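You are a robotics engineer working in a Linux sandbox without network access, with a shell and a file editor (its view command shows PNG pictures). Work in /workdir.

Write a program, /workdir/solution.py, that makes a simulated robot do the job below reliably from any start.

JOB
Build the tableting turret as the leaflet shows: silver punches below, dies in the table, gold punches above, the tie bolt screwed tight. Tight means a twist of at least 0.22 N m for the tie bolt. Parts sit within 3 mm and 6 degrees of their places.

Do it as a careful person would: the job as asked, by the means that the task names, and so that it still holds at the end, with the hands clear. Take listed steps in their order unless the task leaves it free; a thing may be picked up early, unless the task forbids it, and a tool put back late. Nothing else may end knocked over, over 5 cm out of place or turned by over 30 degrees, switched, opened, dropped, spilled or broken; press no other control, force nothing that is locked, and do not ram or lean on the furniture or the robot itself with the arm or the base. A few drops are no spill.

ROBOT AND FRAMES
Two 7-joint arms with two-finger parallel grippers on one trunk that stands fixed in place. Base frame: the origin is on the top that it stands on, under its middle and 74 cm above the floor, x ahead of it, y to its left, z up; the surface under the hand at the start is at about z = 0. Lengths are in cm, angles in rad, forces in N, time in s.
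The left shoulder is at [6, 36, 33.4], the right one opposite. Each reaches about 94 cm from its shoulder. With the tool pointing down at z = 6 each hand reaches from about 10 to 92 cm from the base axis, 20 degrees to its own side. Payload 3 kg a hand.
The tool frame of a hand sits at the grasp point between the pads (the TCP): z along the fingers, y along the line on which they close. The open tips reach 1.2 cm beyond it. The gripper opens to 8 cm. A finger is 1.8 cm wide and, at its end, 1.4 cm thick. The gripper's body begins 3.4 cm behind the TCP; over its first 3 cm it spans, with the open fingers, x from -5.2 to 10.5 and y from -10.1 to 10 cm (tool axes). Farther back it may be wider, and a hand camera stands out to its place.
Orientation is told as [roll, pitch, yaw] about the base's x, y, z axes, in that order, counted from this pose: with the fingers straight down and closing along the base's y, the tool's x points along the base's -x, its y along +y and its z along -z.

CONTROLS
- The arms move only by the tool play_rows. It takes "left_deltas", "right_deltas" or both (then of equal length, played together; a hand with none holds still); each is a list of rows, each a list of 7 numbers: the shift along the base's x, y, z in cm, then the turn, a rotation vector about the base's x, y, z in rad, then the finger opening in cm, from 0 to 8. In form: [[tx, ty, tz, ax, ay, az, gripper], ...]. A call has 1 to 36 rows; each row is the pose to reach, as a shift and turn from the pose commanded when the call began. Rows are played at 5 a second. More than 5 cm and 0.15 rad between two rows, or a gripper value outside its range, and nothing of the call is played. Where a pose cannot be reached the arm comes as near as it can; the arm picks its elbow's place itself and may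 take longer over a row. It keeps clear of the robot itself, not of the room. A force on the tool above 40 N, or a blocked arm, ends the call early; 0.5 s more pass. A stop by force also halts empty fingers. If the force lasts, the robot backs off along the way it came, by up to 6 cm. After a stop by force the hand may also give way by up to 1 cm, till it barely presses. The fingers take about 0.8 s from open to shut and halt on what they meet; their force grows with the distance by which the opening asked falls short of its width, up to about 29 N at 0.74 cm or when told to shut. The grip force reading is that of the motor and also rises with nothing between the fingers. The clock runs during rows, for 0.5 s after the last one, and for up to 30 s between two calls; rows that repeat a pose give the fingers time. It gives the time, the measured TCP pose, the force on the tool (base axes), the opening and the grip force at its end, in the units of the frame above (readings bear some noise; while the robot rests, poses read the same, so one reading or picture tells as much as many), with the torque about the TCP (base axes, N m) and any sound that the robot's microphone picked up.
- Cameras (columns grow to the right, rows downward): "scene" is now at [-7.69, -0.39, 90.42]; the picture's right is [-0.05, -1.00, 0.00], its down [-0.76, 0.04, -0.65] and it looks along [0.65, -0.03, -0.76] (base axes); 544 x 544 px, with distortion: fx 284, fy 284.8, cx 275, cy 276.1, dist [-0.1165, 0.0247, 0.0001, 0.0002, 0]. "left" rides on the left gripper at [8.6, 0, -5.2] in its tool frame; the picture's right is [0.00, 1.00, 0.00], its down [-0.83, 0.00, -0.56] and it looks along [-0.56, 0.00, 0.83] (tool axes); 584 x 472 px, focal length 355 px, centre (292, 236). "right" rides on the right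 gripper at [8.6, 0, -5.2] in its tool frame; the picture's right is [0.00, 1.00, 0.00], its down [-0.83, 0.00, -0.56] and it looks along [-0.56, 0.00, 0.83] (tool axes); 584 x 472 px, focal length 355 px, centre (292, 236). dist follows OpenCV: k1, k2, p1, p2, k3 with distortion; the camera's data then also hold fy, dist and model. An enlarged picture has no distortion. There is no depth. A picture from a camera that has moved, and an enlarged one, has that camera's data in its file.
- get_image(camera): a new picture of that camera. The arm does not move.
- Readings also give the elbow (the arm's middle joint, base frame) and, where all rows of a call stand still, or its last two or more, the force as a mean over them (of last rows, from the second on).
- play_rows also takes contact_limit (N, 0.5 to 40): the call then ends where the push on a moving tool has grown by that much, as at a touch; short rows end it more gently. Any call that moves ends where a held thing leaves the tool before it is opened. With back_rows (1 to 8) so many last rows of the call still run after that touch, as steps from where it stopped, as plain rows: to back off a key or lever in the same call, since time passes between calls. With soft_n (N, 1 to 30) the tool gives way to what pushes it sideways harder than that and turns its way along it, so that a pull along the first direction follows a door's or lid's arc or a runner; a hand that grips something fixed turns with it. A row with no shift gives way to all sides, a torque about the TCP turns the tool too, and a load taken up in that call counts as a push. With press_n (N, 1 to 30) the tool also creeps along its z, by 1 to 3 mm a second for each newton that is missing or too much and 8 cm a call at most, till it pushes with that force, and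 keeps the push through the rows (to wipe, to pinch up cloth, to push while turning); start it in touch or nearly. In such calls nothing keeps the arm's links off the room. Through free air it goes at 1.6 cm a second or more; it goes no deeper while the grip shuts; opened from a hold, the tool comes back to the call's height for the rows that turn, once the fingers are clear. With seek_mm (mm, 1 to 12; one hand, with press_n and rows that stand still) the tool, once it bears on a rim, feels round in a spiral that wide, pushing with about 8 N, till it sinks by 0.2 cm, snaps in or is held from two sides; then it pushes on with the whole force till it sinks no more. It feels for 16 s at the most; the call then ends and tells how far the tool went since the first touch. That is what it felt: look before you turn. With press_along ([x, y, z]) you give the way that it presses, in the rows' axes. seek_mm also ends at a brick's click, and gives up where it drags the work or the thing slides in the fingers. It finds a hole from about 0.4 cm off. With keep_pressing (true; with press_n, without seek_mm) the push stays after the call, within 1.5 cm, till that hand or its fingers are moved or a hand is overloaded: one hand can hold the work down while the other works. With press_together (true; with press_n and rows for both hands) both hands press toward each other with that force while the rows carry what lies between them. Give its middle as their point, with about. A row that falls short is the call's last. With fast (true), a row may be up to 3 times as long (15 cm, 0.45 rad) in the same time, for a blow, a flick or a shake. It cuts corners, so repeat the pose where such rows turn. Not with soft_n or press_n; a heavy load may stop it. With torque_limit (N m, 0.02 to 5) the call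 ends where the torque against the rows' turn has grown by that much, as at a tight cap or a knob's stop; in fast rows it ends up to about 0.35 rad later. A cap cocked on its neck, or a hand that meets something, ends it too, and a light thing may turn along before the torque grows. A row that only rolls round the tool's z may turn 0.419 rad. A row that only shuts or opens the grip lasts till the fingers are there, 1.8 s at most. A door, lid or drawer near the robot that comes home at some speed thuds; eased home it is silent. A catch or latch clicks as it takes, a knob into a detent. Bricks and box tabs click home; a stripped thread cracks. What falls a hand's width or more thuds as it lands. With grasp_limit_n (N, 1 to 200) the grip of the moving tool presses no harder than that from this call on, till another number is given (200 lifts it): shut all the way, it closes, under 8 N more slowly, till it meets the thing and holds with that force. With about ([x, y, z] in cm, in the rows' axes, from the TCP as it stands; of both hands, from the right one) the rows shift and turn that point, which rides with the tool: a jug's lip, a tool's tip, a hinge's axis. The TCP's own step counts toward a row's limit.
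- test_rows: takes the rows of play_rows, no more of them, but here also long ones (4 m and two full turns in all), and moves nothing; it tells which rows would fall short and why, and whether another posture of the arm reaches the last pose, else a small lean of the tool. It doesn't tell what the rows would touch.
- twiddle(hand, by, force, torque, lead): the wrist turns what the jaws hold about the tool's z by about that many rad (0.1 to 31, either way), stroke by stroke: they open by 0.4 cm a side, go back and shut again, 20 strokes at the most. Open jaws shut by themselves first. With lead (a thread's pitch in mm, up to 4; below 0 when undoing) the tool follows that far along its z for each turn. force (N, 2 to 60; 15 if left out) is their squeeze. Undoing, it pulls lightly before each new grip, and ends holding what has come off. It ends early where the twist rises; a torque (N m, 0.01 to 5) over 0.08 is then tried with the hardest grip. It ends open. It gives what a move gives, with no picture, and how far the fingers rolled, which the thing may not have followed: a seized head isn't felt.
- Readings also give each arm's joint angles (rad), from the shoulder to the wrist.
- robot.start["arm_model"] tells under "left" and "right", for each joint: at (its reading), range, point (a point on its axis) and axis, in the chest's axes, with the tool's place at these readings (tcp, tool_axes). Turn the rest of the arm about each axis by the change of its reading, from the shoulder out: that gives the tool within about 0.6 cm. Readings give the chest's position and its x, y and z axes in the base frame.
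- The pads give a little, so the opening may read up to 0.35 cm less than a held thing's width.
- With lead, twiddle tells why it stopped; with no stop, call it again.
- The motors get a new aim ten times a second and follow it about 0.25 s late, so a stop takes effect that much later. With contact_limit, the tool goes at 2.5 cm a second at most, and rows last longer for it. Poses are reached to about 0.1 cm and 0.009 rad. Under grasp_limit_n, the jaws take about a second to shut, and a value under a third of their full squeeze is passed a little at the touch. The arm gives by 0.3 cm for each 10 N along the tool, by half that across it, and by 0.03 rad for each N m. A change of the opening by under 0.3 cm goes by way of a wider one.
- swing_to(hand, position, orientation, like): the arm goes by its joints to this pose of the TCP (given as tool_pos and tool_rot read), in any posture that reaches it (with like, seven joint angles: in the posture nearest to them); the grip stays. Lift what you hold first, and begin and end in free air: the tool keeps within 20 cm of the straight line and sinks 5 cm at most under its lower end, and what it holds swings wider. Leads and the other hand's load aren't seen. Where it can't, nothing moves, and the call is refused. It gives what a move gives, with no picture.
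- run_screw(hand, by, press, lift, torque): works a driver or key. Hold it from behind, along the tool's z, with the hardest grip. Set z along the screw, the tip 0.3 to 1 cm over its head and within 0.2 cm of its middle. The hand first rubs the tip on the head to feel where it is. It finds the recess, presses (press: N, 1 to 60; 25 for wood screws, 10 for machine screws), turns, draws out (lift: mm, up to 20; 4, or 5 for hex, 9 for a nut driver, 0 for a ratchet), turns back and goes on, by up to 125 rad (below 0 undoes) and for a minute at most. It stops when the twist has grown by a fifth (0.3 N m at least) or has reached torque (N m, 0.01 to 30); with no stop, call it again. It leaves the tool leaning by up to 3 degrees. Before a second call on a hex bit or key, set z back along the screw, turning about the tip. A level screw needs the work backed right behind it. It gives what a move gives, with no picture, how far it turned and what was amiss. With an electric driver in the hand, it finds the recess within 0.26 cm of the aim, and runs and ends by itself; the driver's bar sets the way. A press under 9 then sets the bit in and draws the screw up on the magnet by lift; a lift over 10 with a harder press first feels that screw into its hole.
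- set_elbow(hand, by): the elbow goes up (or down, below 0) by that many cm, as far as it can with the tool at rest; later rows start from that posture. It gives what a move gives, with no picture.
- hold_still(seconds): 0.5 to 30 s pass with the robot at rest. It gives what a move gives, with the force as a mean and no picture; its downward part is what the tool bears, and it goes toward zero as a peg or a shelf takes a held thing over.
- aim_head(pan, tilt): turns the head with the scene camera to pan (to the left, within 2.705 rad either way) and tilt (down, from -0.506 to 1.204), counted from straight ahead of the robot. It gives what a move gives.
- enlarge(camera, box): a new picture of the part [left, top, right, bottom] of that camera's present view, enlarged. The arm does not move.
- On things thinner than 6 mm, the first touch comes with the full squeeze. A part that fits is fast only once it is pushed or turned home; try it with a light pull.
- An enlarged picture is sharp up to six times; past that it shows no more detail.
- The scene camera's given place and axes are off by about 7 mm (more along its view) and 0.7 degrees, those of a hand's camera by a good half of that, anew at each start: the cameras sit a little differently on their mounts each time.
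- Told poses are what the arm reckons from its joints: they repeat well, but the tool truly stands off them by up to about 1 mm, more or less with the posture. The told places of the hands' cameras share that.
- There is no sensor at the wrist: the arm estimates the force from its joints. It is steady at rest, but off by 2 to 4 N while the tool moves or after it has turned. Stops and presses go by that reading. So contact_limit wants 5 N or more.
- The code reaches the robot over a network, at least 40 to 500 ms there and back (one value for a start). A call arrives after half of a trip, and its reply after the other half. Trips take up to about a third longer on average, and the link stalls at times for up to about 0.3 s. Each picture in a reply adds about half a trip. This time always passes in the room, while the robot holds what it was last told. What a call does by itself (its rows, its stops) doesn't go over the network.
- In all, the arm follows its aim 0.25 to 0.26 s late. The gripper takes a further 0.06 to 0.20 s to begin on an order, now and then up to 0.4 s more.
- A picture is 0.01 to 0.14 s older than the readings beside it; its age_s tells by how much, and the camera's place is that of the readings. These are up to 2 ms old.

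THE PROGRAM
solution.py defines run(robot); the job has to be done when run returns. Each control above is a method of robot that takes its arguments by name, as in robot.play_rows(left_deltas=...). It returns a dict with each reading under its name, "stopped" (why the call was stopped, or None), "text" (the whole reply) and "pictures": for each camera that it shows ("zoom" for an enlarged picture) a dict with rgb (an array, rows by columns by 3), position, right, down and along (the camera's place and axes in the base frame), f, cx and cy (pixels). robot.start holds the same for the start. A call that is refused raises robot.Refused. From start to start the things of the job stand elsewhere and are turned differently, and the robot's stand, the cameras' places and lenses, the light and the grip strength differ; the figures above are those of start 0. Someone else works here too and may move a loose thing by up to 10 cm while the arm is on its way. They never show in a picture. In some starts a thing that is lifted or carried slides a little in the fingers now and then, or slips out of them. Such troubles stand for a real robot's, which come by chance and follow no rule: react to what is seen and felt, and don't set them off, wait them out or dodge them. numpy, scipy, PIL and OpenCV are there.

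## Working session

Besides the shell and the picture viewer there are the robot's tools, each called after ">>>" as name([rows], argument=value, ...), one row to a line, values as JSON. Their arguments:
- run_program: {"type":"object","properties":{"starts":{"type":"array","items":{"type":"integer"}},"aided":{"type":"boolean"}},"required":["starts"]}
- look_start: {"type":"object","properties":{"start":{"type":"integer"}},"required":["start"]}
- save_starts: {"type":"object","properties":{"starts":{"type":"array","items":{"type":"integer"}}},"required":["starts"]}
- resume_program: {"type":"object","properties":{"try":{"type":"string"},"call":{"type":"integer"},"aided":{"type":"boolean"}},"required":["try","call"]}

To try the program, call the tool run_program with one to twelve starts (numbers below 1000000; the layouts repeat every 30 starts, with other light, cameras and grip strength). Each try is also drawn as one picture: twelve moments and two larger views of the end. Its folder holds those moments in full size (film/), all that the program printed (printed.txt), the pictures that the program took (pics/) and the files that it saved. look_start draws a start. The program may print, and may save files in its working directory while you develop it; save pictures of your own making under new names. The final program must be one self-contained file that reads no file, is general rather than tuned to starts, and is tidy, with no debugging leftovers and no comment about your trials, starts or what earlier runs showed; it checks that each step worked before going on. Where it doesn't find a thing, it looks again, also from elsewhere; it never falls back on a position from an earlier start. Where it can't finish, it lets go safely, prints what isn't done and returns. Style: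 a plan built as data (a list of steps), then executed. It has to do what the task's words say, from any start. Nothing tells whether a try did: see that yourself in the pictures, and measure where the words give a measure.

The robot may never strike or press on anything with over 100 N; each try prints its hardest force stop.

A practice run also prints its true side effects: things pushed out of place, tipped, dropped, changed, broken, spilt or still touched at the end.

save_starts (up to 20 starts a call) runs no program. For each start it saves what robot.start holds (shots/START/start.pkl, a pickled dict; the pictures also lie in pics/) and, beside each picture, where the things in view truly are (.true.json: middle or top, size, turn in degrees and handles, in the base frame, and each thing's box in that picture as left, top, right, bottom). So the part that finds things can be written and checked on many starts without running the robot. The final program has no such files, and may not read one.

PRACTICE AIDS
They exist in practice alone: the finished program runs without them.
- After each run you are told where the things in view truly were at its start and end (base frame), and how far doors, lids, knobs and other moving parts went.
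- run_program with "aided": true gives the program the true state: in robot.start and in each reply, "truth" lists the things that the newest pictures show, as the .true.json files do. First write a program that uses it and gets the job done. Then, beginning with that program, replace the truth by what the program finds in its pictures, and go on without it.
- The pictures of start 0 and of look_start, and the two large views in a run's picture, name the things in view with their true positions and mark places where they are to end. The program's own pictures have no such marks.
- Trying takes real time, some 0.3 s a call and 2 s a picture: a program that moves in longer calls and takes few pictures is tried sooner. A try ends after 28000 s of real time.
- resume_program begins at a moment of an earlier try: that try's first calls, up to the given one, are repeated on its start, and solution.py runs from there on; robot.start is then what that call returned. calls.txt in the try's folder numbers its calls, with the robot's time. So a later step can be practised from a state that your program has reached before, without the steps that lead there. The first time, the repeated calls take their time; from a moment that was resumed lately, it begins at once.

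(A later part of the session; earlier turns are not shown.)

>>> run_program(starts=[34,44,54,57,33,30,41,48], aided=true)

```text
start 34: the program ran to its end; ended at 468 s after 200 calls; force stops 0; side effects: none; picture: runs/029_start34/film.png
truly, at the start (base frame, cm): turret base middle [74.5, -3.0, 6.6], turned 90.0 degrees; die table middle [89.9, -5.3, 3.9], turned 88.0 degrees; punch guide middle [86.2, 12.1, 2.2], turned -3.0 degrees; lower punch middle [60.7, -32.6, 7.5], turned 89.0 degrees; ring die middle [93.2, -27.1, 1.1], turned -177.0 degrees; upper punch middle [60.8, 4.2, 7.5], turned 87.0 degrees; lower punch middle [60.8, -27.1, 7.5], turned 89.0 degrees; ring die middle [81.3, -15.0, 1.1], turned 111.0 degrees; upper punch middle [61.1, 9.7, 7.5], turned 87.0 degrees; lower punch middle [61.0, -21.6, 7.5], turned 89.0 degrees; ring die middle [92.4, -21.4, 1.1], turned 175.0 degrees; upper punch middle [61.4, 15.2, 7.5], turned 87.0 degrees; lower punch middle [61.1, -16.2, 7.5], turned 89.0 degrees; ring die middle [69.8, -38.7, 1.5], turned -58.0 degrees; upper punch middle [61.7, 20.7, 7.5], turned 87.0 degrees; tie bolt middle [52.4, 15.6, 1.2], turned 32.0 degrees
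truly, at the end (base frame, cm): turret base middle [74.5, -3.0, 6.6], turned 90.0 degrees; die table middle [89.9, -5.3, 3.9], turned 88.0 degrees; punch guide middle [86.2, 12.1, 2.2], turned -3.0 degrees; lower punch middle [70.7, -3.0, 7.9], turned 89.0 degrees; ring die middle [93.2, -27.1, 1.1], turned -177.0 degrees; upper punch middle [60.8, 4.2, 7.5], turned 87.0 degrees; lower punch middle [74.5, -6.7, 7.9], turned 75.0 degrees; ring die middle [81.3, -15.0, 1.1], turned 111.0 degrees; upper punch middle [61.1, 9.7, 7.5], turned 87.0 degrees; lower punch middle [74.5, 0.7, 7.9], turned 75.0 degrees; ring die middle [92.4, -21.4, 1.1], turned 175.0 degrees; upper punch middle [61.4, 15.2, 7.5], turned 87.0 degrees; lower punch middle [78.3, -3.0, 7.9], turned 122.0 degrees; ring die middle [69.8, -38.7, 1.5], turned -58.0 degrees; upper punch middle [61.7, 20.7, 7.5], turned 87.0 degrees; tie bolt middle [52.4, 15.6, 1.2], turned 32.0 degrees
fit the die table: the right hand did not get to the die table
fit the die table: the right hand did not get to the die table
fit the die table: the right hand did not get to the die table
fit the die table: the right hand did not get to the die table
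fit the die table: the right hand did not get to the die table
fit the die table: the right hand did not get to the die table
Not done: fit the die table; check the die table over the punches; fit ring die 1 of 4; fit ring die 2 of 4; fit ring die 3 of 4; fit ring die 4 of 4; check the dies; fit the punch guide; fit the tie bolt; screw the tie bolt tight; fit upper punch 1 of 4; fit upper punch 2 of 4; fit upper punch 3 of 4; fit upper punch 4 of 4; check the upper punches

start 44: the program ran to its end; ended at 991 s after 378 calls; force stops 0; side effects: none; picture: runs/029_start44/film.png
truly, at the start (base frame, cm): turret base middle [19.0, -1.0, 6.6], turned 140.0 degrees; die table middle [19.1, 18.3, 3.9], turned -89.0 degrees; punch guide middle [24.6, -19.6, 2.2], turned 102.0 degrees; lower punch middle [39.6, 35.5, 7.5], turned -93.0 degrees; ring die middle [7.4, 23.0, 1.1], turned 82.0 degrees; upper punch middle [39.1, 0.3, 7.5], turned -92.0 degrees; lower punch middle [39.3, 30.1, 7.5], turned -93.0 degrees; ring die middle [47.5, 24.9, 1.1], turned -108.0 degrees; upper punch middle [38.9, -5.2, 7.5], turned -92.0 degrees; lower punch middle [39.0, 24.6, 7.5], turned -93.0 degrees; ring die middle [40.1, 47.0, 1.1], turned 91.0 degrees; upper punch middle [38.7, -10.7, 7.5], turned -92.0 degrees; lower punch middle [38.6, 19.1, 7.5], turned -93.0 degrees; ring die middle [57.5, 25.6, 1.1], turned 134.0 degrees; upper punch middle [38.6, -16.2, 7.5], turned -92.0 degrees; tie bolt middle [38.6, -38.3, 1.2], turned -114.0 degrees
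truly, at the end (base frame, cm): turret base middle [19.0, -1.0, 6.6], turned 140.0 degrees; die table middle [19.0, -1.1, 16.2], turned 51.0 degrees; punch guide middle [19.0, -1.0, 21.6], turned 140.0 degrees; lower punch middle [16.0, 1.4, 7.9], turned -126.0 degrees; ring die middle [16.0, 1.4, 14.3], turned 116.0 degrees; upper punch middle [21.4, 1.9, 21.2], turned -110.0 degrees; lower punch middle [16.6, -3.9, 7.9], turned -55.0 degrees; upper punch middle [21.9, -3.4, 21.2], turned -52.0 degrees; upper punch middle [16.6, -4.0, 21.2], turned -144.0 degrees; ring die middle [16.6, -3.9, 14.3], turned -86.0 degrees; upper punch middle [16.1, 1.4, 21.2], turned -53.0 degrees; tie bolt middle [19.0, -1.0, 19.3], turned -135.0 degrees
fit ring die 1 of 4: the ring die slipped out of the left hand
fit ring die 1 of 4: the fingers did not close on the ring die
The turret is built.

start 54: the program ran to its end; ended at 482 s after 192 calls; force stops 0; side effects: none; picture: runs/029_start54/film.png
truly, at the start (base frame, cm): turret base middle [24.7, 2.8, 6.6], turned -95.0 degrees; die table middle [22.1, 20.3, 3.9], turned 4.0 degrees; punch guide middle [23.8, -17.7, 2.2], turned 168.0 degrees; lower punch middle [40.4, 28.3, 7.5], turned -75.0 degrees; upper punch middle [39.0, -3.0, 7.5], turned -90.0 degrees; lower punch middle [41.8, 23.0, 7.5], turned -75.0 degrees; ring die middle [35.4, 46.3, 1.1], turned 170.0 degrees; upper punch middle [39.0, -8.5, 7.5], turned -90.0 degrees; lower punch middle [43.3, 17.7, 7.5], turned -75.0 degrees; ring die middle [39.2, 35.8, 1.1], turned -52.0 degrees; upper punch middle [39.0, -14.0, 7.5], turned -90.0 degrees; lower punch middle [44.7, 12.3, 7.5], turned -75.0 degrees; ring die middle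 [7.0, 7.5, 1.1], turned 104.0 degrees; upper punch middle [39.0, -19.5, 7.5], turned -90.0 degrees; tie bolt middle [46.6, -26.8, 1.2], turned 79.0 degrees; turret leaflet middle [60.9, 3.0, 13.3], turned -90.0 degrees
truly, at the end (base frame, cm): turret base middle [24.7, 2.8, 6.6], turned -94.0 degrees; die table middle [24.7, 2.8, 16.3], turned 177.0 degrees; punch guide middle [23.8, -17.7, 2.2], turned 168.0 degrees; lower punch middle [20.9, 3.2, 7.9], turned -77.0 degrees; upper punch middle [39.0, -3.0, 7.5], turned -90.0 degrees; lower punch middle [25.0, 6.7, 7.9], turned -111.0 degrees; ring die middle [24.4, -0.9, 14.3], turned 89.0 degrees; upper punch middle [39.0, -8.5, 7.5], turned -90.0 degrees; lower punch middle [24.4, -1.0, 7.9], turned -127.0 degrees; ring die middle [28.4, 2.6, 14.3], turned 65.0 degrees; upper punch middle [39.0, -14.0, 7.5], turned -90.0 degrees; lower punch middle [28.4, 2.6, 7.9], turned -38.0 degrees; ring die middle [24.9, 6.6, 14.3], turned 145.0 degrees; upper punch middle [39.0, -19.5, 7.5], turned -90.0 degrees; tie bolt middle [46.6, -26.8, 1.2], turned 79.0 degrees
fit ring die 4 of 4: the left arm refused: it found no way there; nothing moved
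fit ring die 4 of 4: the left arm refused: it found no way there; nothing moved
fit ring die 4 of 4: the left arm refused: it found no way there; nothing moved
fit ring die 4 of 4: the left arm refused: it found no way there; nothing moved
fit ring die 4 of 4: the left arm refused: it found no way there; nothing moved
fit ring die 4 of 4: the left arm refused: it found no way there; nothing moved
Not done: fit ring die 4 of 4; check the dies; fit the punch guide; fit the tie bolt; screw the tie bolt tight; fit upper punch 1 of 4; fit upper punch 2 of 4; fit upper punch 3 of 4; fit upper punch 4 of 4; check the upper punches

start 57: the program ran to its end; ended at 811 s after 323 calls; force stops 0; side effects: none; picture: runs/029_start57/film.png
truly, at the start (base frame, cm): turret base middle [74.5, -3.0, 6.6], turned 90.0 degrees; die table middle [93.0, -12.5, 3.9], turned -99.0 degrees; punch guide middle [88.3, 14.4, 2.2], turned -65.0 degrees; lower punch middle [60.8, -31.5, 7.5], turned 95.0 degrees; ring die middle [53.6, -6.9, 1.1], turned 71.0 degrees; upper punch middle [64.1, 12.2, 7.5], turned 71.0 degrees; lower punch middle [60.4, -26.0, 7.5], turned 95.0 degrees; ring die middle [52.5, -14.6, 1.1], turned -172.0 degrees; upper punch middle [65.8, 17.4, 7.5], turned 71.0 degrees; lower punch middle [59.9, -20.5, 7.5], turned 95.0 degrees; ring die middle [50.5, -35.0, 1.1], turned 85.0 degrees; upper punch middle [67.6, 22.6, 7.5], turned 71.0 degrees; lower punch middle [59.4, -15.0, 7.5], turned 95.0 degrees; ring die middle [75.5, -38.6, 1.5], turned -63.0 degrees; upper punch middle [69.3, 27.8, 7.5], turned 71.0 degrees; tie bolt middle [55.7, 8.5, 1.2], turned -171.0 degrees
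truly, at the end (base frame, cm): turret base middle [74.5, -3.0, 6.6], turned 90.0 degrees; die table middle [74.5, -3.0, 16.3], turned -180.0 degrees; punch guide middle [74.5, -3.0, 21.6], turned -89.0 degrees; lower punch middle [70.7, -3.1, 7.9], turned 92.0 degrees; ring die middle [74.4, 0.8, 14.3], turned 160.0 degrees; upper punch middle [74.5, -6.8, 21.2], turned 102.0 degrees; lower punch middle [74.5, -6.8, 7.9], turned 91.0 degrees; upper punch middle [78.3, -3.0, 21.2], turned 14.0 degrees; lower punch middle [78.3, -3.0, 7.9], turned 135.0 degrees; upper punch middle [74.4, 0.8, 21.2], turned 108.0 degrees; lower punch middle [74.5, 0.8, 7.9], turned 73.0 degrees; ring die middle [78.3, -3.0, 14.3], turned -17.0 degrees; upper punch middle [70.7, -3.1, 21.2], turned 61.0 degrees; tie bolt middle [74.5, -3.0, 19.3], turned -33.0 degrees
The turret is built.

start 33: the program ran to its end; ended at 835 s after 343 calls; force stops 0; side effects: none; picture: runs/029_start33/film.png
truly, at the start (base frame, cm): turret base middle [85.9, -1.0, 6.6], turned 84.0 degrees; die table middle [75.5, -18.5, 3.9], turned 111.0 degrees; punch guide middle [80.8, 20.4, 2.2], turned -91.0 degrees; lower punch middle [55.0, -28.7, 7.5], turned 80.0 degrees; ring die middle [81.3, -37.9, 1.5], turned 148.0 degrees; upper punch middle [65.1, 4.2, 7.5], turned 83.0 degrees; lower punch middle [56.0, -23.3, 7.5], turned 80.0 degrees; ring die middle [78.0, -32.0, 1.5], turned 105.0 degrees; upper punch middle [65.8, 9.7, 7.5], turned 83.0 degrees; lower punch middle [56.9, -17.9, 7.5], turned 80.0 degrees; ring die middle [65.3, -47.6, 1.1], turned 50.0 degrees; upper punch middle [66.4, 15.1, 7.5], turned 83.0 degrees; lower punch middle [57.9, -12.5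, 7.5], turned 80.0 degrees; ring die middle [59.0, -35.9, 1.1], turned 103.0 degrees; upper punch middle [67.1, 20.6, 7.5], turned 83.0 degrees; tie bolt middle [58.2, 18.3, 1.2], turned -2.0 degrees
truly, at the end (base frame, cm): turret base middle [75.3, -3.6, 6.6], turned 81.0 degrees; die table middle [75.3, -3.6, 16.3], turned 81.0 degrees; punch guide middle [75.3, -3.5, 21.6], turned -99.0 degrees; lower punch middle [71.5, -3.0, 7.9], turned 143.0 degrees; ring die middle [75.9, 0.2, 14.3], turned -176.0 degrees; upper punch middle [71.6, -3.0, 21.2], turned 149.0 degrees; lower punch middle [75.9, 0.2, 7.9], turned 65.0 degrees; ring die middle [79.0, -4.2, 14.3], turned 139.0 degrees; upper punch middle [74.7, -7.3, 21.2], turned 89.0 degrees; lower punch middle [79.0, -4.2, 7.9], turned 169.0 degrees; ring die middle [74.7, -7.3, 14.3], turned 84.0 degrees; upper punch middle [79.1, -4.2, 21.2], turned 37.0 degrees; lower punch middle [74.7, -7.3, 7.9], turned 170.0 degrees; upper punch middle [75.9, 0.2, 21.2], turned 158.0 degrees; tie bolt middle [75.3, -3.6, 19.3], turned -88.0 degrees
fit upper punch 3 of 4: the upper punch slipped out of the right hand
The turret is built.

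start 30: the program ran to its end; ended at 1438 s after 639 calls; force stops 0; side effects: none; picture: runs/029_start30/film.png
truly, at the start (base frame, cm): turret base middle [78.0, 0.5, 6.6], turned 89.0 degrees; die table middle [82.7, -15.6, 3.9], turned 82.0 degrees; punch guide middle [81.2, 17.1, 2.2], turned 21.0 degrees; lower punch middle [61.7, -31.5, 7.5], turned 86.0 degrees; ring die middle [58.4, -40.6, 1.1], turned -101.0 degrees; upper punch middle [59.7, 7.0, 7.5], turned 95.0 degrees; lower punch middle [62.1, -26.0, 7.5], turned 86.0 degrees; ring die middle [77.7, -49.0, 1.1], turned 178.0 degrees; upper punch middle [59.2, 12.5, 7.5], turned 95.0 degrees; lower punch middle [62.5, -20.5, 7.5], turned 86.0 degrees; ring die middle [93.7, -38.2, 1.1], turned -96.0 degrees; upper punch middle [58.7, 18.0, 7.5], turned 95.0 degrees; lower punch middle [62.9, -15.0, 7.5], turned 86.0 degrees; ring die middle [85.2, -31.8, 1.1], turned -165.0 degrees; upper punch middle [58.2, 23.5, 7.5], turned 95.0 degrees; tie bolt middle [55.3, -4.1, 1.2], turned 133.0 degrees
truly, at the end (base frame, cm): turret base middle [72.2, -2.4, 6.6], turned 85.0 degrees; die table middle [72.2, -2.4, 16.3], turned 85.0 degrees; punch guide middle [72.1, -2.4, 21.6], turned -5.0 degrees; lower punch middle [68.4, -2.1, 7.9], turned 85.0 degrees; upper punch middle [59.7, 7.0, 7.5], turned 95.0 degrees; lower punch middle [71.8, -6.1, 7.9], turned 54.0 degrees; upper punch middle [59.2, 12.5, 7.5], turned 95.0 degrees; lower punch middle [72.5, 1.4, 7.9], turned -172.0 degrees; ring die middle [68.4, -2.1, 14.3], turned -115.0 degrees; upper punch middle [58.7, 18.0, 7.5], turned 95.0 degrees; lower punch middle [76.0, -2.7, 7.9], turned 114.0 degrees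; upper punch middle [58.2, 23.5, 7.5], turned 95.0 degrees; tie bolt middle [72.6, 1.5, 20.2], turned 81.0 degrees
fit the tie bolt: the tie bolt could not be found
find the parts: the tie bolt could not be found
find the parts: the tie bolt could not be found
find the parts: the tie bolt could not be found
find the parts: the tie bolt could not be found
find the parts: the tie bolt could not be found
find the parts: the tie bolt could not be found
Not done: find the parts; fit the tie bolt; screw the tie bolt tight; fit upper punch 1 of 4; fit upper punch 2 of 4; fit upper punch 3 of 4; fit upper punch 4 of 4; check the upper punches

start 41: the program ran to its end; ended at 641 s after 264 calls; force stops 0; side effects: none; picture: runs/029_start41/film.png
truly, at the start (base frame, cm): turret base middle [81.9, 5.0, 6.6], turned -86.0 degrees; die table middle [72.6, -14.7, 3.9], turned -95.0 degrees; punch guide middle [84.7, 24.6, 2.2], turned -70.0 degrees; lower punch middle [57.9, -28.8, 7.5], turned 101.0 degrees; ring die middle [58.4, -37.3, 1.1], turned 71.0 degrees; upper punch middle [61.4, 5.9, 7.5], turned 87.0 degrees; lower punch middle [56.9, -23.4, 7.5], turned 101.0 degrees; ring die middle [69.5, -24.9, 1.1], turned 153.0 degrees; upper punch middle [61.7, 11.4, 7.5], turned 87.0 degrees; lower punch middle [55.8, -18.0, 7.5], turned 101.0 degrees; ring die middle [63.6, -49.1, 1.1], turned -102.0 degrees; upper punch middle [62.0, 16.8, 7.5], turned 87.0 degrees; lower punch middle [54.8, -12.6, 7.5], turned 101.0 degrees; ring die middle [88.3, -6.4, 1.1], turned -90.0 degrees; upper punch middle [62.3, 22.3, 7.5], turned 87.0 degrees; tie bolt middle [49.7, 27.4, 1.2], turned 154.0 degrees
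truly, at the end (base frame, cm): turret base middle [73.2, -4.1, 6.6], turned -93.0 degrees; die table middle [75.2, 44.0, 3.9], turned 90.0 degrees; punch guide middle [84.7, 24.6, 2.2], turned -70.0 degrees; lower punch middle [73.0, -7.9, 7.9], turned 119.0 degrees; ring die middle [58.4, -37.3, 1.1], turned 71.0 degrees; upper punch middle [61.4, 5.9, 7.5], turned 87.0 degrees; lower punch middle [73.4, -0.4, 7.9], turned 120.0 degrees; ring die middle [69.5, -24.9, 1.1], turned 153.0 degrees; upper punch middle [61.7, 11.4, 7.5], turned 87.0 degrees; lower punch middle [66.3, 6.1, 1.0], turned 165.0 degrees; ring die middle [63.6, -49.1, 1.1], turned -102.0 degrees; upper punch middle [62.0, 16.8, 7.5], turned 87.0 degrees; lower punch middle [77.0, -4.2, 7.9], turned 60.0 degrees; ring die middle [47.2, -44.0, 1.1], turned 75.0 degrees; upper punch middle [62.3, 22.3, 7.5], turned 87.0 degrees; tie bolt middle [49.7, 27.4, 1.2], turned 154.0 degrees
fit lower punch 1 of 4: the turret base is not where it should be
free the hands: the lower punch slipped out of the left hand
lay out the parts within reach: the right hand did not get to the ring die
fit lower punch 4 of 4: no lower punch can be taken to its seat
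fit lower punch 4 of 4: no lower punch can be taken to its seat
fit lower punch 4 of 4: no lower punch can be taken to its seat
fit lower punch 4 of 4: no lower punch can be taken to its seat
fit lower punch 4 of 4: no lower punch can be taken to its seat
fit lower punch 4 of 4: no lower punch can be taken to its seat
Not done: fit lower punch 4 of 4; check the lower punches; fit the die table; check the die table over the punches; fit ring die 1 of 4; fit ring die 2 of 4; fit ring die 3 of 4; fit ring die 4 of 4; check the dies; fit the punch guide; fit the tie bolt; screw the tie bolt tight; fit upper punch 1 of 4; fit upper punch 2 of 4; fit upper punch 3 of 4; fit upper punch 4 of 4; check the upper punches

start 48: the program ran to its end; ended at 817 s after 362 calls; force stops 0; side effects: none; picture: runs/029_start48/film.png
truly, at the start (base frame, cm): turret base middle [76.2, 0.1, 6.6], turned 76.0 degrees; die table middle [76.3, -18.8, 3.9], turned 102.0 degrees; punch guide middle [85.0, 23.0, 2.2], turned 103.0 degrees; lower punch middle [62.5, -33.1, 7.5], turned 92.0 degrees; ring die middle [91.5, -29.1, 1.1], turned -41.0 degrees; upper punch middle [54.1, -3.7, 7.5], turned 79.0 degrees; lower punch middle [62.3, -27.6, 7.5], turned 92.0 degrees; ring die middle [52.9, -32.0, 1.1], turned 59.0 degrees; upper punch middle [55.1, 1.7, 7.5], turned 79.0 degrees; lower punch middle [62.1, -22.1, 7.5], turned 92.0 degrees; ring die middle [88.9, -7.9, 1.1], turned 73.0 degrees; upper punch middle [56.2, 7.1, 7.5], turned 79.0 degrees; lower punch middle [62.0, -16.6, 7.5], turned 92.0 degrees; ring die middle [70.2, -34.3, 1.5], turned 60.0 degrees; upper punch middle [57.2, 12.5, 7.5], turned 79.0 degrees; tie bolt middle [52.1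, 33.1, 1.2], turned -161.0 degrees
truly, at the end (base frame, cm): turret base middle [72.4, -2.2, 6.6], turned 75.0 degrees; die table middle [72.4, -2.2, 16.3], turned 164.0 degrees; punch guide middle [85.0, 23.0, 2.2], turned 103.0 degrees; lower punch middle [68.7, -1.3, 7.9], turned 148.0 degrees; ring die middle [71.4, -5.9, 14.3], turned 79.0 degrees; upper punch middle [54.1, -3.7, 7.5], turned 79.0 degrees; lower punch middle [71.3, -5.8, 7.9], turned 106.0 degrees; upper punch middle [55.1, 1.7, 7.5], turned 79.0 degrees; lower punch middle [73.3, 1.4, 7.9], turned 46.0 degrees; upper punch middle [56.2, 7.1, 7.5], turned 79.0 degrees; lower punch middle [76.0, -3.2, 7.9], turned 165.0 degrees; ring die middle [69.9, -32.8, 2.2], turned 72.0 degrees; upper punch middle [57.2, 12.5, 7.5], turned 79.0 degrees; tie bolt middle [52.1, 33.1, 1.2], turned -161.0 degrees
fit ring die 1 of 4: the ring die slipped out of the right hand
fit ring die 4 of 4: the ring die is not where it should be
fit ring die 4 of 4: the ring die is not where it should be
fit ring die 4 of 4: the ring die is not where it should be
fit ring die 4 of 4: the ring die is not where it should be
fit ring die 4 of 4: the ring die is not where it should be
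fit ring die 4 of 4: the ring die is not where it should be
Not done: fit ring die 4 of 4; check the dies; fit the punch guide; fit the tie bolt; screw the tie bolt tight; fit upper punch 1 of 4; fit upper punch 2 of 4; fit upper punch 3 of 4; fit upper punch 4 of 4; check the upper punches
```

```bash
cd /workdir; ls; wc -l src/*.py; ls runs | tail -5; ls runs/029*
```

```text
log.pkl
my
pics
runs
shots
solution.py
src
start0
    98 src/a_head.py
   222 src/b_things.py
   107 src/c_kin.py
   355 src/d_vision.py
   242 src/e_motion.py
   135 src/f_grasp.py
   373 src/g_scene.py
   470 src/h_job.py
  2002 total
029_start41
029_start44
029_start48
029_start54
029_start57
runs/029_start30:
calls.txt
debug.txt
film
film.png
log.pkl
pics
printed.txt
solution.py
states.pkl

runs/029_start33:
calls.txt
debug.txt
film
film.png
log.pkl
pics
printed.txt
solution.py
states.pkl

runs/029_start34:
calls.txt
debug.txt
film
film.png
log.pkl
pics
printed.txt
solution.py
states.pkl

runs/029_start41:
calls.txt
debug.txt
film
film.png
log.pkl
pics
printed.txt
solution.py
states.pkl

runs/029_start44:
calls.txt
debug.txt
film
film.png
log.pkl
pics
printed.txt
solution.py
states.pkl

runs/029_start48:
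calls.txt
debug.txt
film
film.png
log.pkl
pics
printed.txt
solution.py
states.pkl

runs/029_start54:
calls.txt
debug.txt
film
film.png
log.pkl
pics
printed.txt
solution.py
states.pkl

runs/029_start57:
calls.txt
debug.txt
film
film.png
log.pkl
pics
printed.txt
solution.py
states.pkl
```

```bash
cd /workdir; cat src/a_head.py src/b_things.py src/c_kin.py
```

```text
"""Builds the tableting turret: lower punches, die table, dies, guide, tie bolt, upper punches.

Lengths are in cm and angles in rad. A pose is a 4 x 4 matrix in the base frame. A part's own
frame stands at the middle of its underside, with z up as it sits in the finished turret.
"""
from collections import Counter
from contextlib import suppress
from copy import copy
from dataclasses import dataclass, replace

import cv2
import numpy as np
from scipy import fft, ndimage
from scipy.sparse import csgraph
from scipy.spatial.transform import Rotation

X, Y, Z = np.eye(3)
QUARTER = np.pi / 2
BENCH = np.array([[-5.0, -56.0], [104.0, 56.0]])        # the part of the bench that the hands can reach


class Trouble(Exception):
    """A step did not work out; it may be tried again once the things that it lost track of are found."""

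    def __init__(self, what, *lost):
        super().__init__(what)
        self.lost = lost


# ---------------------------------------------------------------- poses

def unit(v):
    return v / np.maximum(np.linalg.norm(v, axis=-1, keepdims=True), 1e-12)


def pose(position=(0, 0, 0), axes=np.eye(3)):
    T = np.eye(4)
    T[:3, :3], T[:3, 3] = axes, position
    return T


def turn(rotvec):
    return pose(axes=Rotation.from_rotvec(rotvec).as_matrix())


def shifts(way, first, last, step):
    return np.array([pose(length * way) for length in np.arange(first, last + 1e-6, step)])


def rotvec(T):
    return Rotation.from_matrix(T[:3, :3]).as_rotvec()


def apply(T, points):
    """Points (n x 3) carried by one pose or by a stack of poses."""
    return np.asarray(points, float) @ np.swapaxes(T[..., :3, :3], -1, -2) + T[..., None, :3, 3]


def heading(T):
    return np.arctan2(T[1, 0], T[0, 0])


def roll_pitch_yaw(T):
    level = turn(-heading(T) * Z) @ T
    return [float(a) for a in (np.arctan2(-level[1, 2], level[1, 1]), np.arctan2(-level[2, 0], level[0, 0]), heading(T))]


def lean(T):
    return np.arccos(np.clip(T[2, 2], -1, 1))


def wrap(angle, period=2 * np.pi):
    return (angle + period / 2) % period - period / 2


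def around(count):
    return np.arange(count) * 2 * np.pi / count


def cheapest(spots, costs, spacing, count):
    """The indices of the cheapest spots that lie at least so far apart."""
    chosen, costs = [], costs.copy()
    while len(chosen) < count and np.isfinite(costs.min()):
        chosen.append(costs.argmin())
        costs[norm(spots - spots[chosen[-1]], axis=1) < spacing] = np.inf
    return chosen


def spots_in(area, step):
    xs, ys = (np.arange(low, high + 1e-6, step) for low, high in np.transpose(area))
    return np.array([(x, y, 0) for x in xs for y in ys])


inv = np.linalg.inv
norm = np.linalg.norm
DOWN = pose(axes=np.diag([-1.0, 1.0, -1.0]))


# ---------------------------------------------------------------- the things of the job

PITCH_RADIUS = 3.8          # the four stations stand on this circle
RACK_PITCH = 5.5
PUNCH_LENGTH = 13.34
SLOT_FLOOR, TRAY_FLOOR = 0.8, 0.4
STATIONS = [PITCH_RADIUS * np.array([np.cos(a), np.sin(a), 0]) for a in around(4)]


@dataclass(eq=False)
class Kind:
    """The shape of a thing, and the edges by which it is found."""
    name: str
    face: float                 # height of the face that shows best from above
    period: float = 0.0         # turn about z after which it looks the same; 0 if it is round
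    stack: tuple = ()           # round sections: radius, bottom, top
    boxes: tuple = ()           # square sections: pose, half sizes
    rings: tuple = ()           # round edges: x, y, z, radius
    corners: tuple = ()         # a closed run of straight edges
    sides: tuple = ()           # round sections whose outline shows
    pockets: tuple = ()         # round edges through which one can look a little way down
    hue: str = "grey"
    grid: float = 0.14          # cell size for searching

    def __post_init__(self):
        points, ways = [np.empty((0, 3))], [np.empty((0, 3))]
        for x, y, z, radius in self.rings:
            a = around(int(20 + 10 * radius))
            points.append(np.c_[x + radius * np.cos(a), y + radius * np.sin(a), z + 0 * a])
            ways.append(np.c_[-np.sin(a), np.cos(a), 0 * a])
        for a, b in zip(self.corners, np.roll(self.corners, -1, axis=0)):
            points.append(np.linspace(a, b, int(norm(b - a) * 2.5))[1:-1])
            ways.append(unit(b - a) + 0 * points[-1])
        self.points, self.ways = np.vstack(points), np.vstack(ways)
        self.height = self.stack[-1][2] if self.stack else self.face
        self.radius = max([0] + [r for r, _, _ in self.stack] + [norm(T[:3, 3]) + norm(half) for T, half in self.boxes])
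        self.size = np.hypot(self.radius, self.height / 2)
        self.balls = np.array([ball for section in self.stack for ball in fill(*section)]).reshape(-1, 4)


def fill(radius, bottom, top):
    """Balls (x, y, z, radius) that stand for a round section."""
    r = min(radius, (top - bottom) / 2)
    return [((radius - r) * np.cos(a), (radius - r) * np.sin(a), z, r)
            for z in np.linspace(bottom + r, top - r, int(np.ceil((top - bottom - 2 * r) / 1.3 + 0.99)))
            for a in around(1 if r == radius else int(4 + 2 * radius))]


def stations(z, radius):
    return tuple((x, y, z, radius) for x, y, _ in STATIONS)


def block(name, length, width, height, floor=None, **more):
    """A square block; given the height of a floor, a tray with a rim."""
    half = np.array([length, width, height]) / 2
    corners = [(x * half[0], y * half[1], height) for x, y in ((1, 1), (-1, 1), (-1, -1), (1, -1))]
    boxes = [(pose(), np.r_[half[:2], floor or height])]
    for way in (X, -X, Y, -Y) if floor else ():
        boxes.append((pose((half - 0.2) * way + half * Z), np.where(way, 0.2, half)))
    return Kind(name, height, boxes=tuple(boxes), corners=corners, grid=0.3, **more)


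BASE = Kind("turret base", 3.6, QUARTER, grid=0.2,
            stack=((7.5, 0, 1.2), (5.8, 1.2, 3.6), (1.5, 3.6, 12.44), (1.2, 12.44, 13.14)),
            rings=((0, 0, 1.2, 7.37), (0, 0, 3.6, 5.75), (0, 0, 12.44, 1.5), (0, 0, 13.14, 0.54))
            + stations(3.6, 1.42))
TABLE = Kind("die table", 3.0, QUARTER, grid=0.2,
             stack=((5.8, 0, 3.0), (1.5, 3.0, 7.0), (1.2, 7.0, 7.7)),
             rings=((0, 0, 3.0, 5.75), (0, 0, 7.0, 1.46), (0, 0, 7.65, 0.49)) + stations(3.0, 1.6),
             pockets=stations(3.0, 1.5))
GUIDE = Kind("punch guide", 2.2, QUARTER, hue="blue", grid=0.2,
             stack=((5.4, 0, 2.2), (1.5, 2.2, 4.4)),
             rings=((0, 0, 2.2, 5.36), (0, 0, 4.4, 1.46), (0, 0, 4.35, 0.48)) + stations(2.15, 1.05))
LOWER = Kind("lower punch", PUNCH_LENGTH,
             stack=((1.25, 0, 0.7), (0.95, 0.7, 10.4), (0.55, 10.4, PUNCH_LENGTH)),
             rings=((0, 0, PUNCH_LENGTH - 0.05, 0.5), (0, 0, 0.3, 1.25)),
             sides=((0.96, 1.2, 9.8), (0.55, 11.0, 13.2)))
UPPER = Kind("upper punch", PUNCH_LENGTH, hue="gold",
             stack=((0.55, 0, 2.6), (0.95, 2.6, 12.6), (1.25, 12.6, PUNCH_LENGTH)),
             rings=((0, 0, PUNCH_LENGTH - 0.08, 1.2), (0, 0, 0.03, 0.53)),
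             sides=((0.96, 3.4, 12.1), (0.55, 0.2, 2.0)))
DIE = Kind("ring die", 2.22, grid=0.12,
           stack=((1.51, 0, 2.22),), rings=((0, 0, 2.22, 1.46), (0, 0, 2.22, 0.57)), sides=((1.51, 0.2, 2.0),))
DIE_BORE = Kind("bore of a die", 2.22, rings=((0, 0, 2.22, 0.57),))
DIE_FACE = Kind("even face of a die", 2.22, rings=((0, 0, 2.22, 0.95), (0, 0, 2.22, 1.1)))
BOLT = Kind("tie bolt", 13.7, grid=0.18,
            stack=((0.4, 0, 11.25), (1.08, 11.25, 11.9), (1.8, 11.9, 13.7)),
            rings=((0, 0, 13.65, 1.72), (0, 0, 11.95, 1.72), (0, 0, 11.25, 1.05), (0, 0, 11.2, 0.4), (0, 0, 0, 0.3)),
            sides=((0.37, 0.2, 11.2), (1.75, 12.0, 13.6)))
PLATES, RODS = (BASE, TABLE, GUIDE), (LOWER, UPPER, BOLT)
LOWER_SLOTS = (np.arange(4) - 1.5) * RACK_PITCH
UPPER_SLOTS, BOLT_SLOT = (np.arange(4) - 2) * RACK_PITCH, 2 * RACK_PITCH
LOWER_RACK = block("lower punch block", 22.4, 6.5, 3.0, period=np.pi,
                   rings=tuple((x, 0, 3.0, 1.42) for x in LOWER_SLOTS))
UPPER_RACK = block("upper punch block", 27.8, 6.5, 5.35, period=2 * np.pi, hue="grey or gold",
                   rings=tuple((x, 0, 5.35, 1.08) for x in UPPER_SLOTS) + ((BOLT_SLOT, 0, 5.35, 0.52),))
TRAY = block("tray", 14.0, 13.0, 1.0, TRAY_FLOOR, period=np.pi, hue="blue")
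LEAFLET = Kind("leaflet", 0.0, 2 * np.pi, grid=0.5,
               corners=((-21, 0, 0), (21, 0, 0), (21, 15, 26.4), (-21, 15, 26.4)),
               boxes=((pose((0, 9.24, 12.21)) @ turn(1.054 * X), np.array([21, 15.2, 2])),))
BEHIND_LEAFLET = Kind("what the leaflet hides", 0.0, boxes=((pose((0, 20, 12)), np.array([17, 5, 12])),
                                                            (pose((0, 32, 13)), np.array([27, 8, 13]))))
UNSEEN = Kind("what has not been seen yet", 0.0, boxes=((pose((62, 0, -20)), np.array([46, 56, 20])),))
POLE = Kind("head pole", 0.0, stack=((5.2, 0, 5),),
            boxes=((pose((-4, 0, 7)), np.array([9.5, 3.8, 3])),
                   (pose((-5, 0, 50)) @ turn(-0.056 * Y), np.array([3.4, 3.4, 48]))))
PEDESTAL = Kind("arm pedestal", 0.0, stack=((10.2, 0, 14), (9, 14, 39)),
                boxes=((pose((-5, 0, 0)), np.array([9, 11, 3])), (pose((-6, 0, 5)), np.array([8, 10, 5]))))


@dataclass(frozen=True)
class Seat:
    """Where a kind of part goes in the turret."""
    height: float               # of its underside
    guide: Kind                 # the plate whose hole or spigot it meets first
    depth: float                # how far it goes on from there
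    count: int = 1


SEATS = {LOWER: Seat(1.2, BASE, 2.4, 4), TABLE: Seat(12.44, BASE, 2.2), DIE: Seat(13.22, TABLE, 2.22, 4),
         GUIDE: Seat(19.44, TABLE, 0.7), BOLT: Seat(13.0, GUIDE, 10.85), UPPER: Seat(14.54, GUIDE, 7.1, 4)}
SLOTS = {LOWER: (LOWER_RACK, LOWER_SLOTS), UPPER: (UPPER_RACK, UPPER_SLOTS), BOLT: (UPPER_RACK, [BOLT_SLOT])}
STOCK = {LOWER_RACK: LOWER, UPPER_RACK: UPPER}


@dataclass(eq=False)
class Place:
    """Where a part may rest: in a hole of a host, or on the bench."""
    offset: np.ndarray
    host: object = None         # the turret base or a rack
    depth: float = 0.0          # how far the part goes in

    @property
    def pose(self):
        return self.host.pose @ self.offset if self.host else self.offset


@dataclass(eq=False)
class Thing:
    kind: Kind
    pose: np.ndarray
    place: Place = None         # the hole that it sits in
    support: float = 0.0        # how well the last pictures bore it out, up to 1

    @property
    def host(self):
        return self.place and self.place.host

    @property
    def middle(self):
        return apply(self.pose, [self.kind.height / 2 * Z])[0]

    @property
    def upright(self):
        return lean(self.pose) < 0.35

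    def edges(self, eye):
        """Points on the edges and outline that may show from the eye, and the edges' directions."""
        points, ways = [self.kind.points], [self.kind.ways]
        to_eye = apply(inv(self.pose), [eye])[0] * [1, 1, 0]
        for radius, bottom, top in self.kind.sides:
            share = radius / max(norm(to_eye), 1e-6)
            if share < 0.5:
                heights = np.linspace(bottom, top, int(4 + 4 * (top - bottom)))[:, None] * Z
                for side in np.array([-1, 1]) * np.sqrt(1 - share ** 2):
                    points.append(heights + radius * (share * unit(to_eye) + side * np.cross(Z, unit(to_eye))))
                    ways.append(Z + 0 * heights)
        return apply(self.pose, np.vstack(points)), np.vstack(ways) @ self.pose[:3, :3].T

    def hides(self, points, eye, grow):
        """Which points lie behind this thing, grown by so much, as seen from the eye."""
        back = inv(self.pose)
        hidden = np.zeros(len(points), bool)
        start = apply(back, points)
        way = apply(back, [eye]) - start + 1e-9
        for *centre, radius in self.kind.pockets if grow > 0 else ():
            mouth = start + way * (centre[2] + 2 * grow - start[:, 2:]).clip(0) / way[:, 2:]
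            inside = np.maximum(norm(start - centre, axis=1), norm(mouth - centre, axis=1)) < radius
            start[inside] = mouth[inside]
        a, b = (way[:, :2] ** 2).sum(1), (start[:, :2] * way[:, :2]).sum(1)
        for radius, bottom, top in self.kind.stack:
            root = np.sqrt(np.maximum(0, b * b - a * ((start[:, :2] ** 2).sum(1) - (radius + grow) ** 2)))
            ends = (np.array([[bottom - grow], [top + grow]]) - start[:, 2]) / way[:, 2]
            leaves = np.minimum((-b + root) / a, ends.max(0)).clip(None, 1)
            hidden |= np.maximum((-b - root) / a, ends.min(0)).clip(0) < leaves
        for place, half in self.kind.boxes:
            start = apply(inv(place) @ back, points)
            way = apply(inv(place) @ back, [eye]) - start + 1e-9
            ends = (np.array([-half - grow, half + grow])[:, None] - start) / way
            hidden |= ends.min(0).max(1).clip(0) < ends.max(0).min(1).clip(None, 1)
        return hidden

    def distance(self, points):
        """Signed distance of points from the thing's surface."""
        local = apply(inv(self.pose), points)
        away = np.hypot(local[..., 0], local[..., 1])
        outs = [np.stack([away - r, np.abs(local[..., 2] - (a + b) / 2) - (b - a) / 2], -1)
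                for r, a, b in self.kind.stack]
        outs += [np.abs(apply(inv(place), local)) - half for place, half in self.kind.boxes]
        return np.min([norm(out.clip(0), axis=-1) + out.max(-1).clip(None, 0) for out in outs], axis=0)


def slots(rack, kind):
    return [Place(pose((x, 0, SLOT_FLOOR)), rack, rack.kind.face - SLOT_FLOOR) for x in SLOTS[kind][1]]


def deviation(thing, other_pose):
    """How far the ends and the rim of a part are from where they would be in the other pose."""
    miss = inv(other_pose) @ thing.pose
    ends = np.array([0 * Z, thing.kind.height * Z])
    spin = abs(wrap(heading(miss), thing.kind.period)) if thing.kind.period else 0
    return max(*norm(apply(miss, ends) - ends, axis=1), PITCH_RADIUS * spin, 6 * lean(miss))


def lying(kind):
    """The pose in which a rod or a die rests on its side, its middle over the origin."""
    rims = np.array([(radius, z) for radius, bottom, top in kind.stack for z in (bottom, top)])
    slopes = np.linspace(-0.2, 0.2, 401)[:, None]
    heights = (rims[:, 0] * np.cos(slopes) - (rims[:, 1] - kind.height / 2) * np.sin(slopes)).max(1)
    return pose(heights.min() * Z) @ turn((QUARTER - slopes[heights.argmin(), 0]) * Y) @ pose(-kind.height / 2 * Z)


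# ---------------------------------------------------------------- the arm's geometry

# Balls (link, x, y, z, radius) that fill the right arm at zero joint angles, from its shoulder.
ARM_BALLS = np.array([
    (0, 0, -7, 0, 6), (0, 0, -3, -7, 6), (0, 0, 0, -14, 5.7),
    (1, 0, 7, 0, 6), (1, 0, 3, 7, 6), (1, 0, 0, 13, 5.8), (1, 0, 0, 17.5, 5.7),
    (2, 0, 0, 22, 5.7), (2, 3.5, 2.5, 27, 6.2), (2, 8.25, 6, 31.6, 5.5), (2, 8.25, 2, 31.6, 5.7),
    (3, 8.25, -6, 31.6, 5.5), (3, 8.25, -2, 31.6, 5.7), (3, 3.5, -2.5, 36.5, 6.2), (3, 0, 0, 42, 5.7),
    (4, 0, 0, 46.5, 5.7), (4, 0, 2.5, 51, 5.2), (4, 0, 6.5, 56, 4), (4, 0, 8, 61, 4),
    (4, 0, 8.5, 66, 4.4), (4, 0, 8, 70, 5), (4, 0, 4, 70, 5),
    (5, 0, 0, 70, 5), (5, -4.5, 0, 69, 5.5), (5, -8.8, 0, 66.2, 4.8), (5, -8.8, 0, 71, 4.8)])
OUTER = 8                   # the balls from this one on stand clear of the arm's own pedestal

# Balls (x, y, z, radius) in the tool frame: the gripper's body, the box on its back, its camera, the flange.
HAND_BALLS = np.array(
    [(x, y, -4.4, 1.0) for x in (-1.0, 1.0) for y in np.linspace(-9.2, 9.2, 15)]
    + [(0, y, z, 2.25) for z in (-6.7, -9.4) for y in np.linspace(-8.1, 8.1, 9)] + [(0, 0, -8.2, 3.0)]
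    + [(-4.3, y, z, 1.15) for y in (-0.8, 0.8) for z in (-5.8, -7.9)]
    + [(4.3, 0, -8.8, 1.0), (6.3, 0, -7.9, 1.0), (9.05, 0, -6.6, 2.0)]
    + [(0, 0, -13, 4.7), (0, 0, -17, 4.7), (0, -6.4, -13, 2.4), (0, 6.4, -13, 2.4)])


def finger_balls(opening):
    """Balls that fill both fingers at this opening."""
    one = ([(x, y, z, 0.35) for x in (-0.55, 0.55) for y in (0.35, 1.05) for z in (0.85, 0.1, -0.65)]
           + [(x, y, z, 0.6) for x in (-0.45, 0.45) for y, z in ((1.4, -1.6), (2.0, -2.7))])
    return np.array([(x, side * (y + opening / 2), z, r) for x, y, z, r in one for side in (-1, 1)])


class Kinematics:
    """Forward and inverse kinematics of one arm, for many postures at once."""

    def __init__(self, model, chest):
        self.at = np.array(model["at"])
        self.low, self.high = np.array(model["range"]).T + [[0.05], [-0.05]]
        self.low[3], self.high[3] = 0.56, 2.94  # the elbow neither flips nor folds shut
        self.axis = unit(np.array(model["axis"]))
        self.point = np.array(model["point"]) + chest
        self.shoulder = self.point[0]
        self.side = np.sign(self.shoulder[1])
        axes = Rotation.from_matrix(np.array(model["tool_axes"]).T).as_matrix()
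        self.tcp = pose(np.array(model["tcp"]) + chest, axes)
        self.skew = np.cross(np.eye(3), self.axis[:, None])
        self.link = ARM_BALLS[:, 0].astype(int)
        upright = ARM_BALLS[:, 1:4] * [1, -self.side, 1] + self.shoulder
        self.centres = apply(inv(self.chain(np.zeros((1, 7)))[0, self.link]), upright[:, None])

    def chain(self, q):
        """How each link has moved since the model's readings: postures x 7 x 4 x 4."""
        angle = (q - self.at)[..., None, None]
        R = np.eye(3) + np.sin(angle) * self.skew + (1 - np.cos(angle)) * (self.skew @ self.skew)
        T = np.zeros(R.shape[:2] + (4, 4))
        T[..., :3, :3], T[..., 3, 3] = R, 1
        T[..., :3, 3] = self.point - (R @ self.point[..., None])[..., 0]
        for i in range(1, 7):
            T[:, i] = T[:, i - 1] @ T[:, i]
        return T

    def tool(self, q):
        return self.chain(q)[:, 6] @ self.tcp

    def balls(self, q):
        return apply(self.chain(q)[:, self.link], self.centres)[:, :, 0]

    def swivel(self, q):
        return np.arcsin(np.clip(-self.side * self.chain(q[None])[0, 3, 2, :3] @ self.axis[3], -1, 1))

    def strain(self, q):
        """A cost for postures near the ends of the joints' ranges."""
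        return (np.exp((self.low - q) / 0.15) + np.exp((q - self.high) / 0.15)).sum(-1) + 0.1 * np.abs(q[..., 4])

    def solve(self, goals, swivel=0.0, like=None):
        """Postures for these tool poses with the elbow swung outward by swivel, and which of them hold."""
        goals = np.asarray(goals).reshape(-1, 4, 4)
        swivel = np.broadcast_to(swivel, len(goals))
        if like is None:
            q = np.tile([0, 0.2, 0, 1.9, 0, 1.0, 0], (len(goals), 1))
            way = goals[:, :3, 3] - 20 * goals[:, :3, 2] - self.shoulder
            q[:, 0] = np.arctan2(way[:, 1], way[:, 0]) * self.axis[0, 2]
        else:
            q = np.array(np.broadcast_to(like, (len(goals), 7)))
        busy = np.arange(len(goals))
        for _ in range(30):
            T = self.chain(q[busy])
            tool = T[:, 6] @ self.tcp
            axes = (T[:, :6, :3, :3] @ self.axis[:6, :, None])[..., 0]
            arms = tool[:, None, :3, 3] - apply(T[:, :6], self.point[:6, None])[:, :, 0]
            miss = np.hstack([(goals[busy, :3, 3] - tool[:, :3, 3]) / 30, goals[busy, :3, 2] - tool[:, :3, 2],
                              (-self.side * np.sin(swivel[busy]) - axes[:, 3, 2])[:, None]])
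            tip = np.cross(axes, axes[:, 3:4])[..., 2:] * (np.arange(6) < 3)[:, None]
            J = np.concatenate([np.cross(axes, arms) / 30, np.cross(axes, tool[:, None, :3, 2]), tip], axis=2)
            step = np.linalg.solve(J @ J.transpose(0, 2, 1) + 3e-4 * np.eye(6), J @ miss[..., None])[..., 0]
            step /= np.maximum(1, np.abs(step).max(axis=1, keepdims=True) / 0.4)
            q[busy, :6] = np.clip(q[busy, :6] + step, self.low[:6], self.high[:6])
            busy = busy[norm(miss, axis=1) > 5e-4]
            if not len(busy):
                break
        T = self.chain(q)
        have, want = (T[:, 6] @ self.tcp)[:, :3, 0], goals[:, :3, 0]
        roll = np.arctan2((np.cross(have, want) * (T[:, 6, :3, :3] @ self.axis[6])).sum(1), (have * want).sum(1))
        middle = (self.low[6] + self.high[6]) / 2
        q[:, 6] = middle + wrap(q[:, 6] + roll - middle)
        ok = (q[:, 6] > self.low[6]) & (q[:, 6] < self.high[6])
        ok[busy] = False
        return q, ok
```

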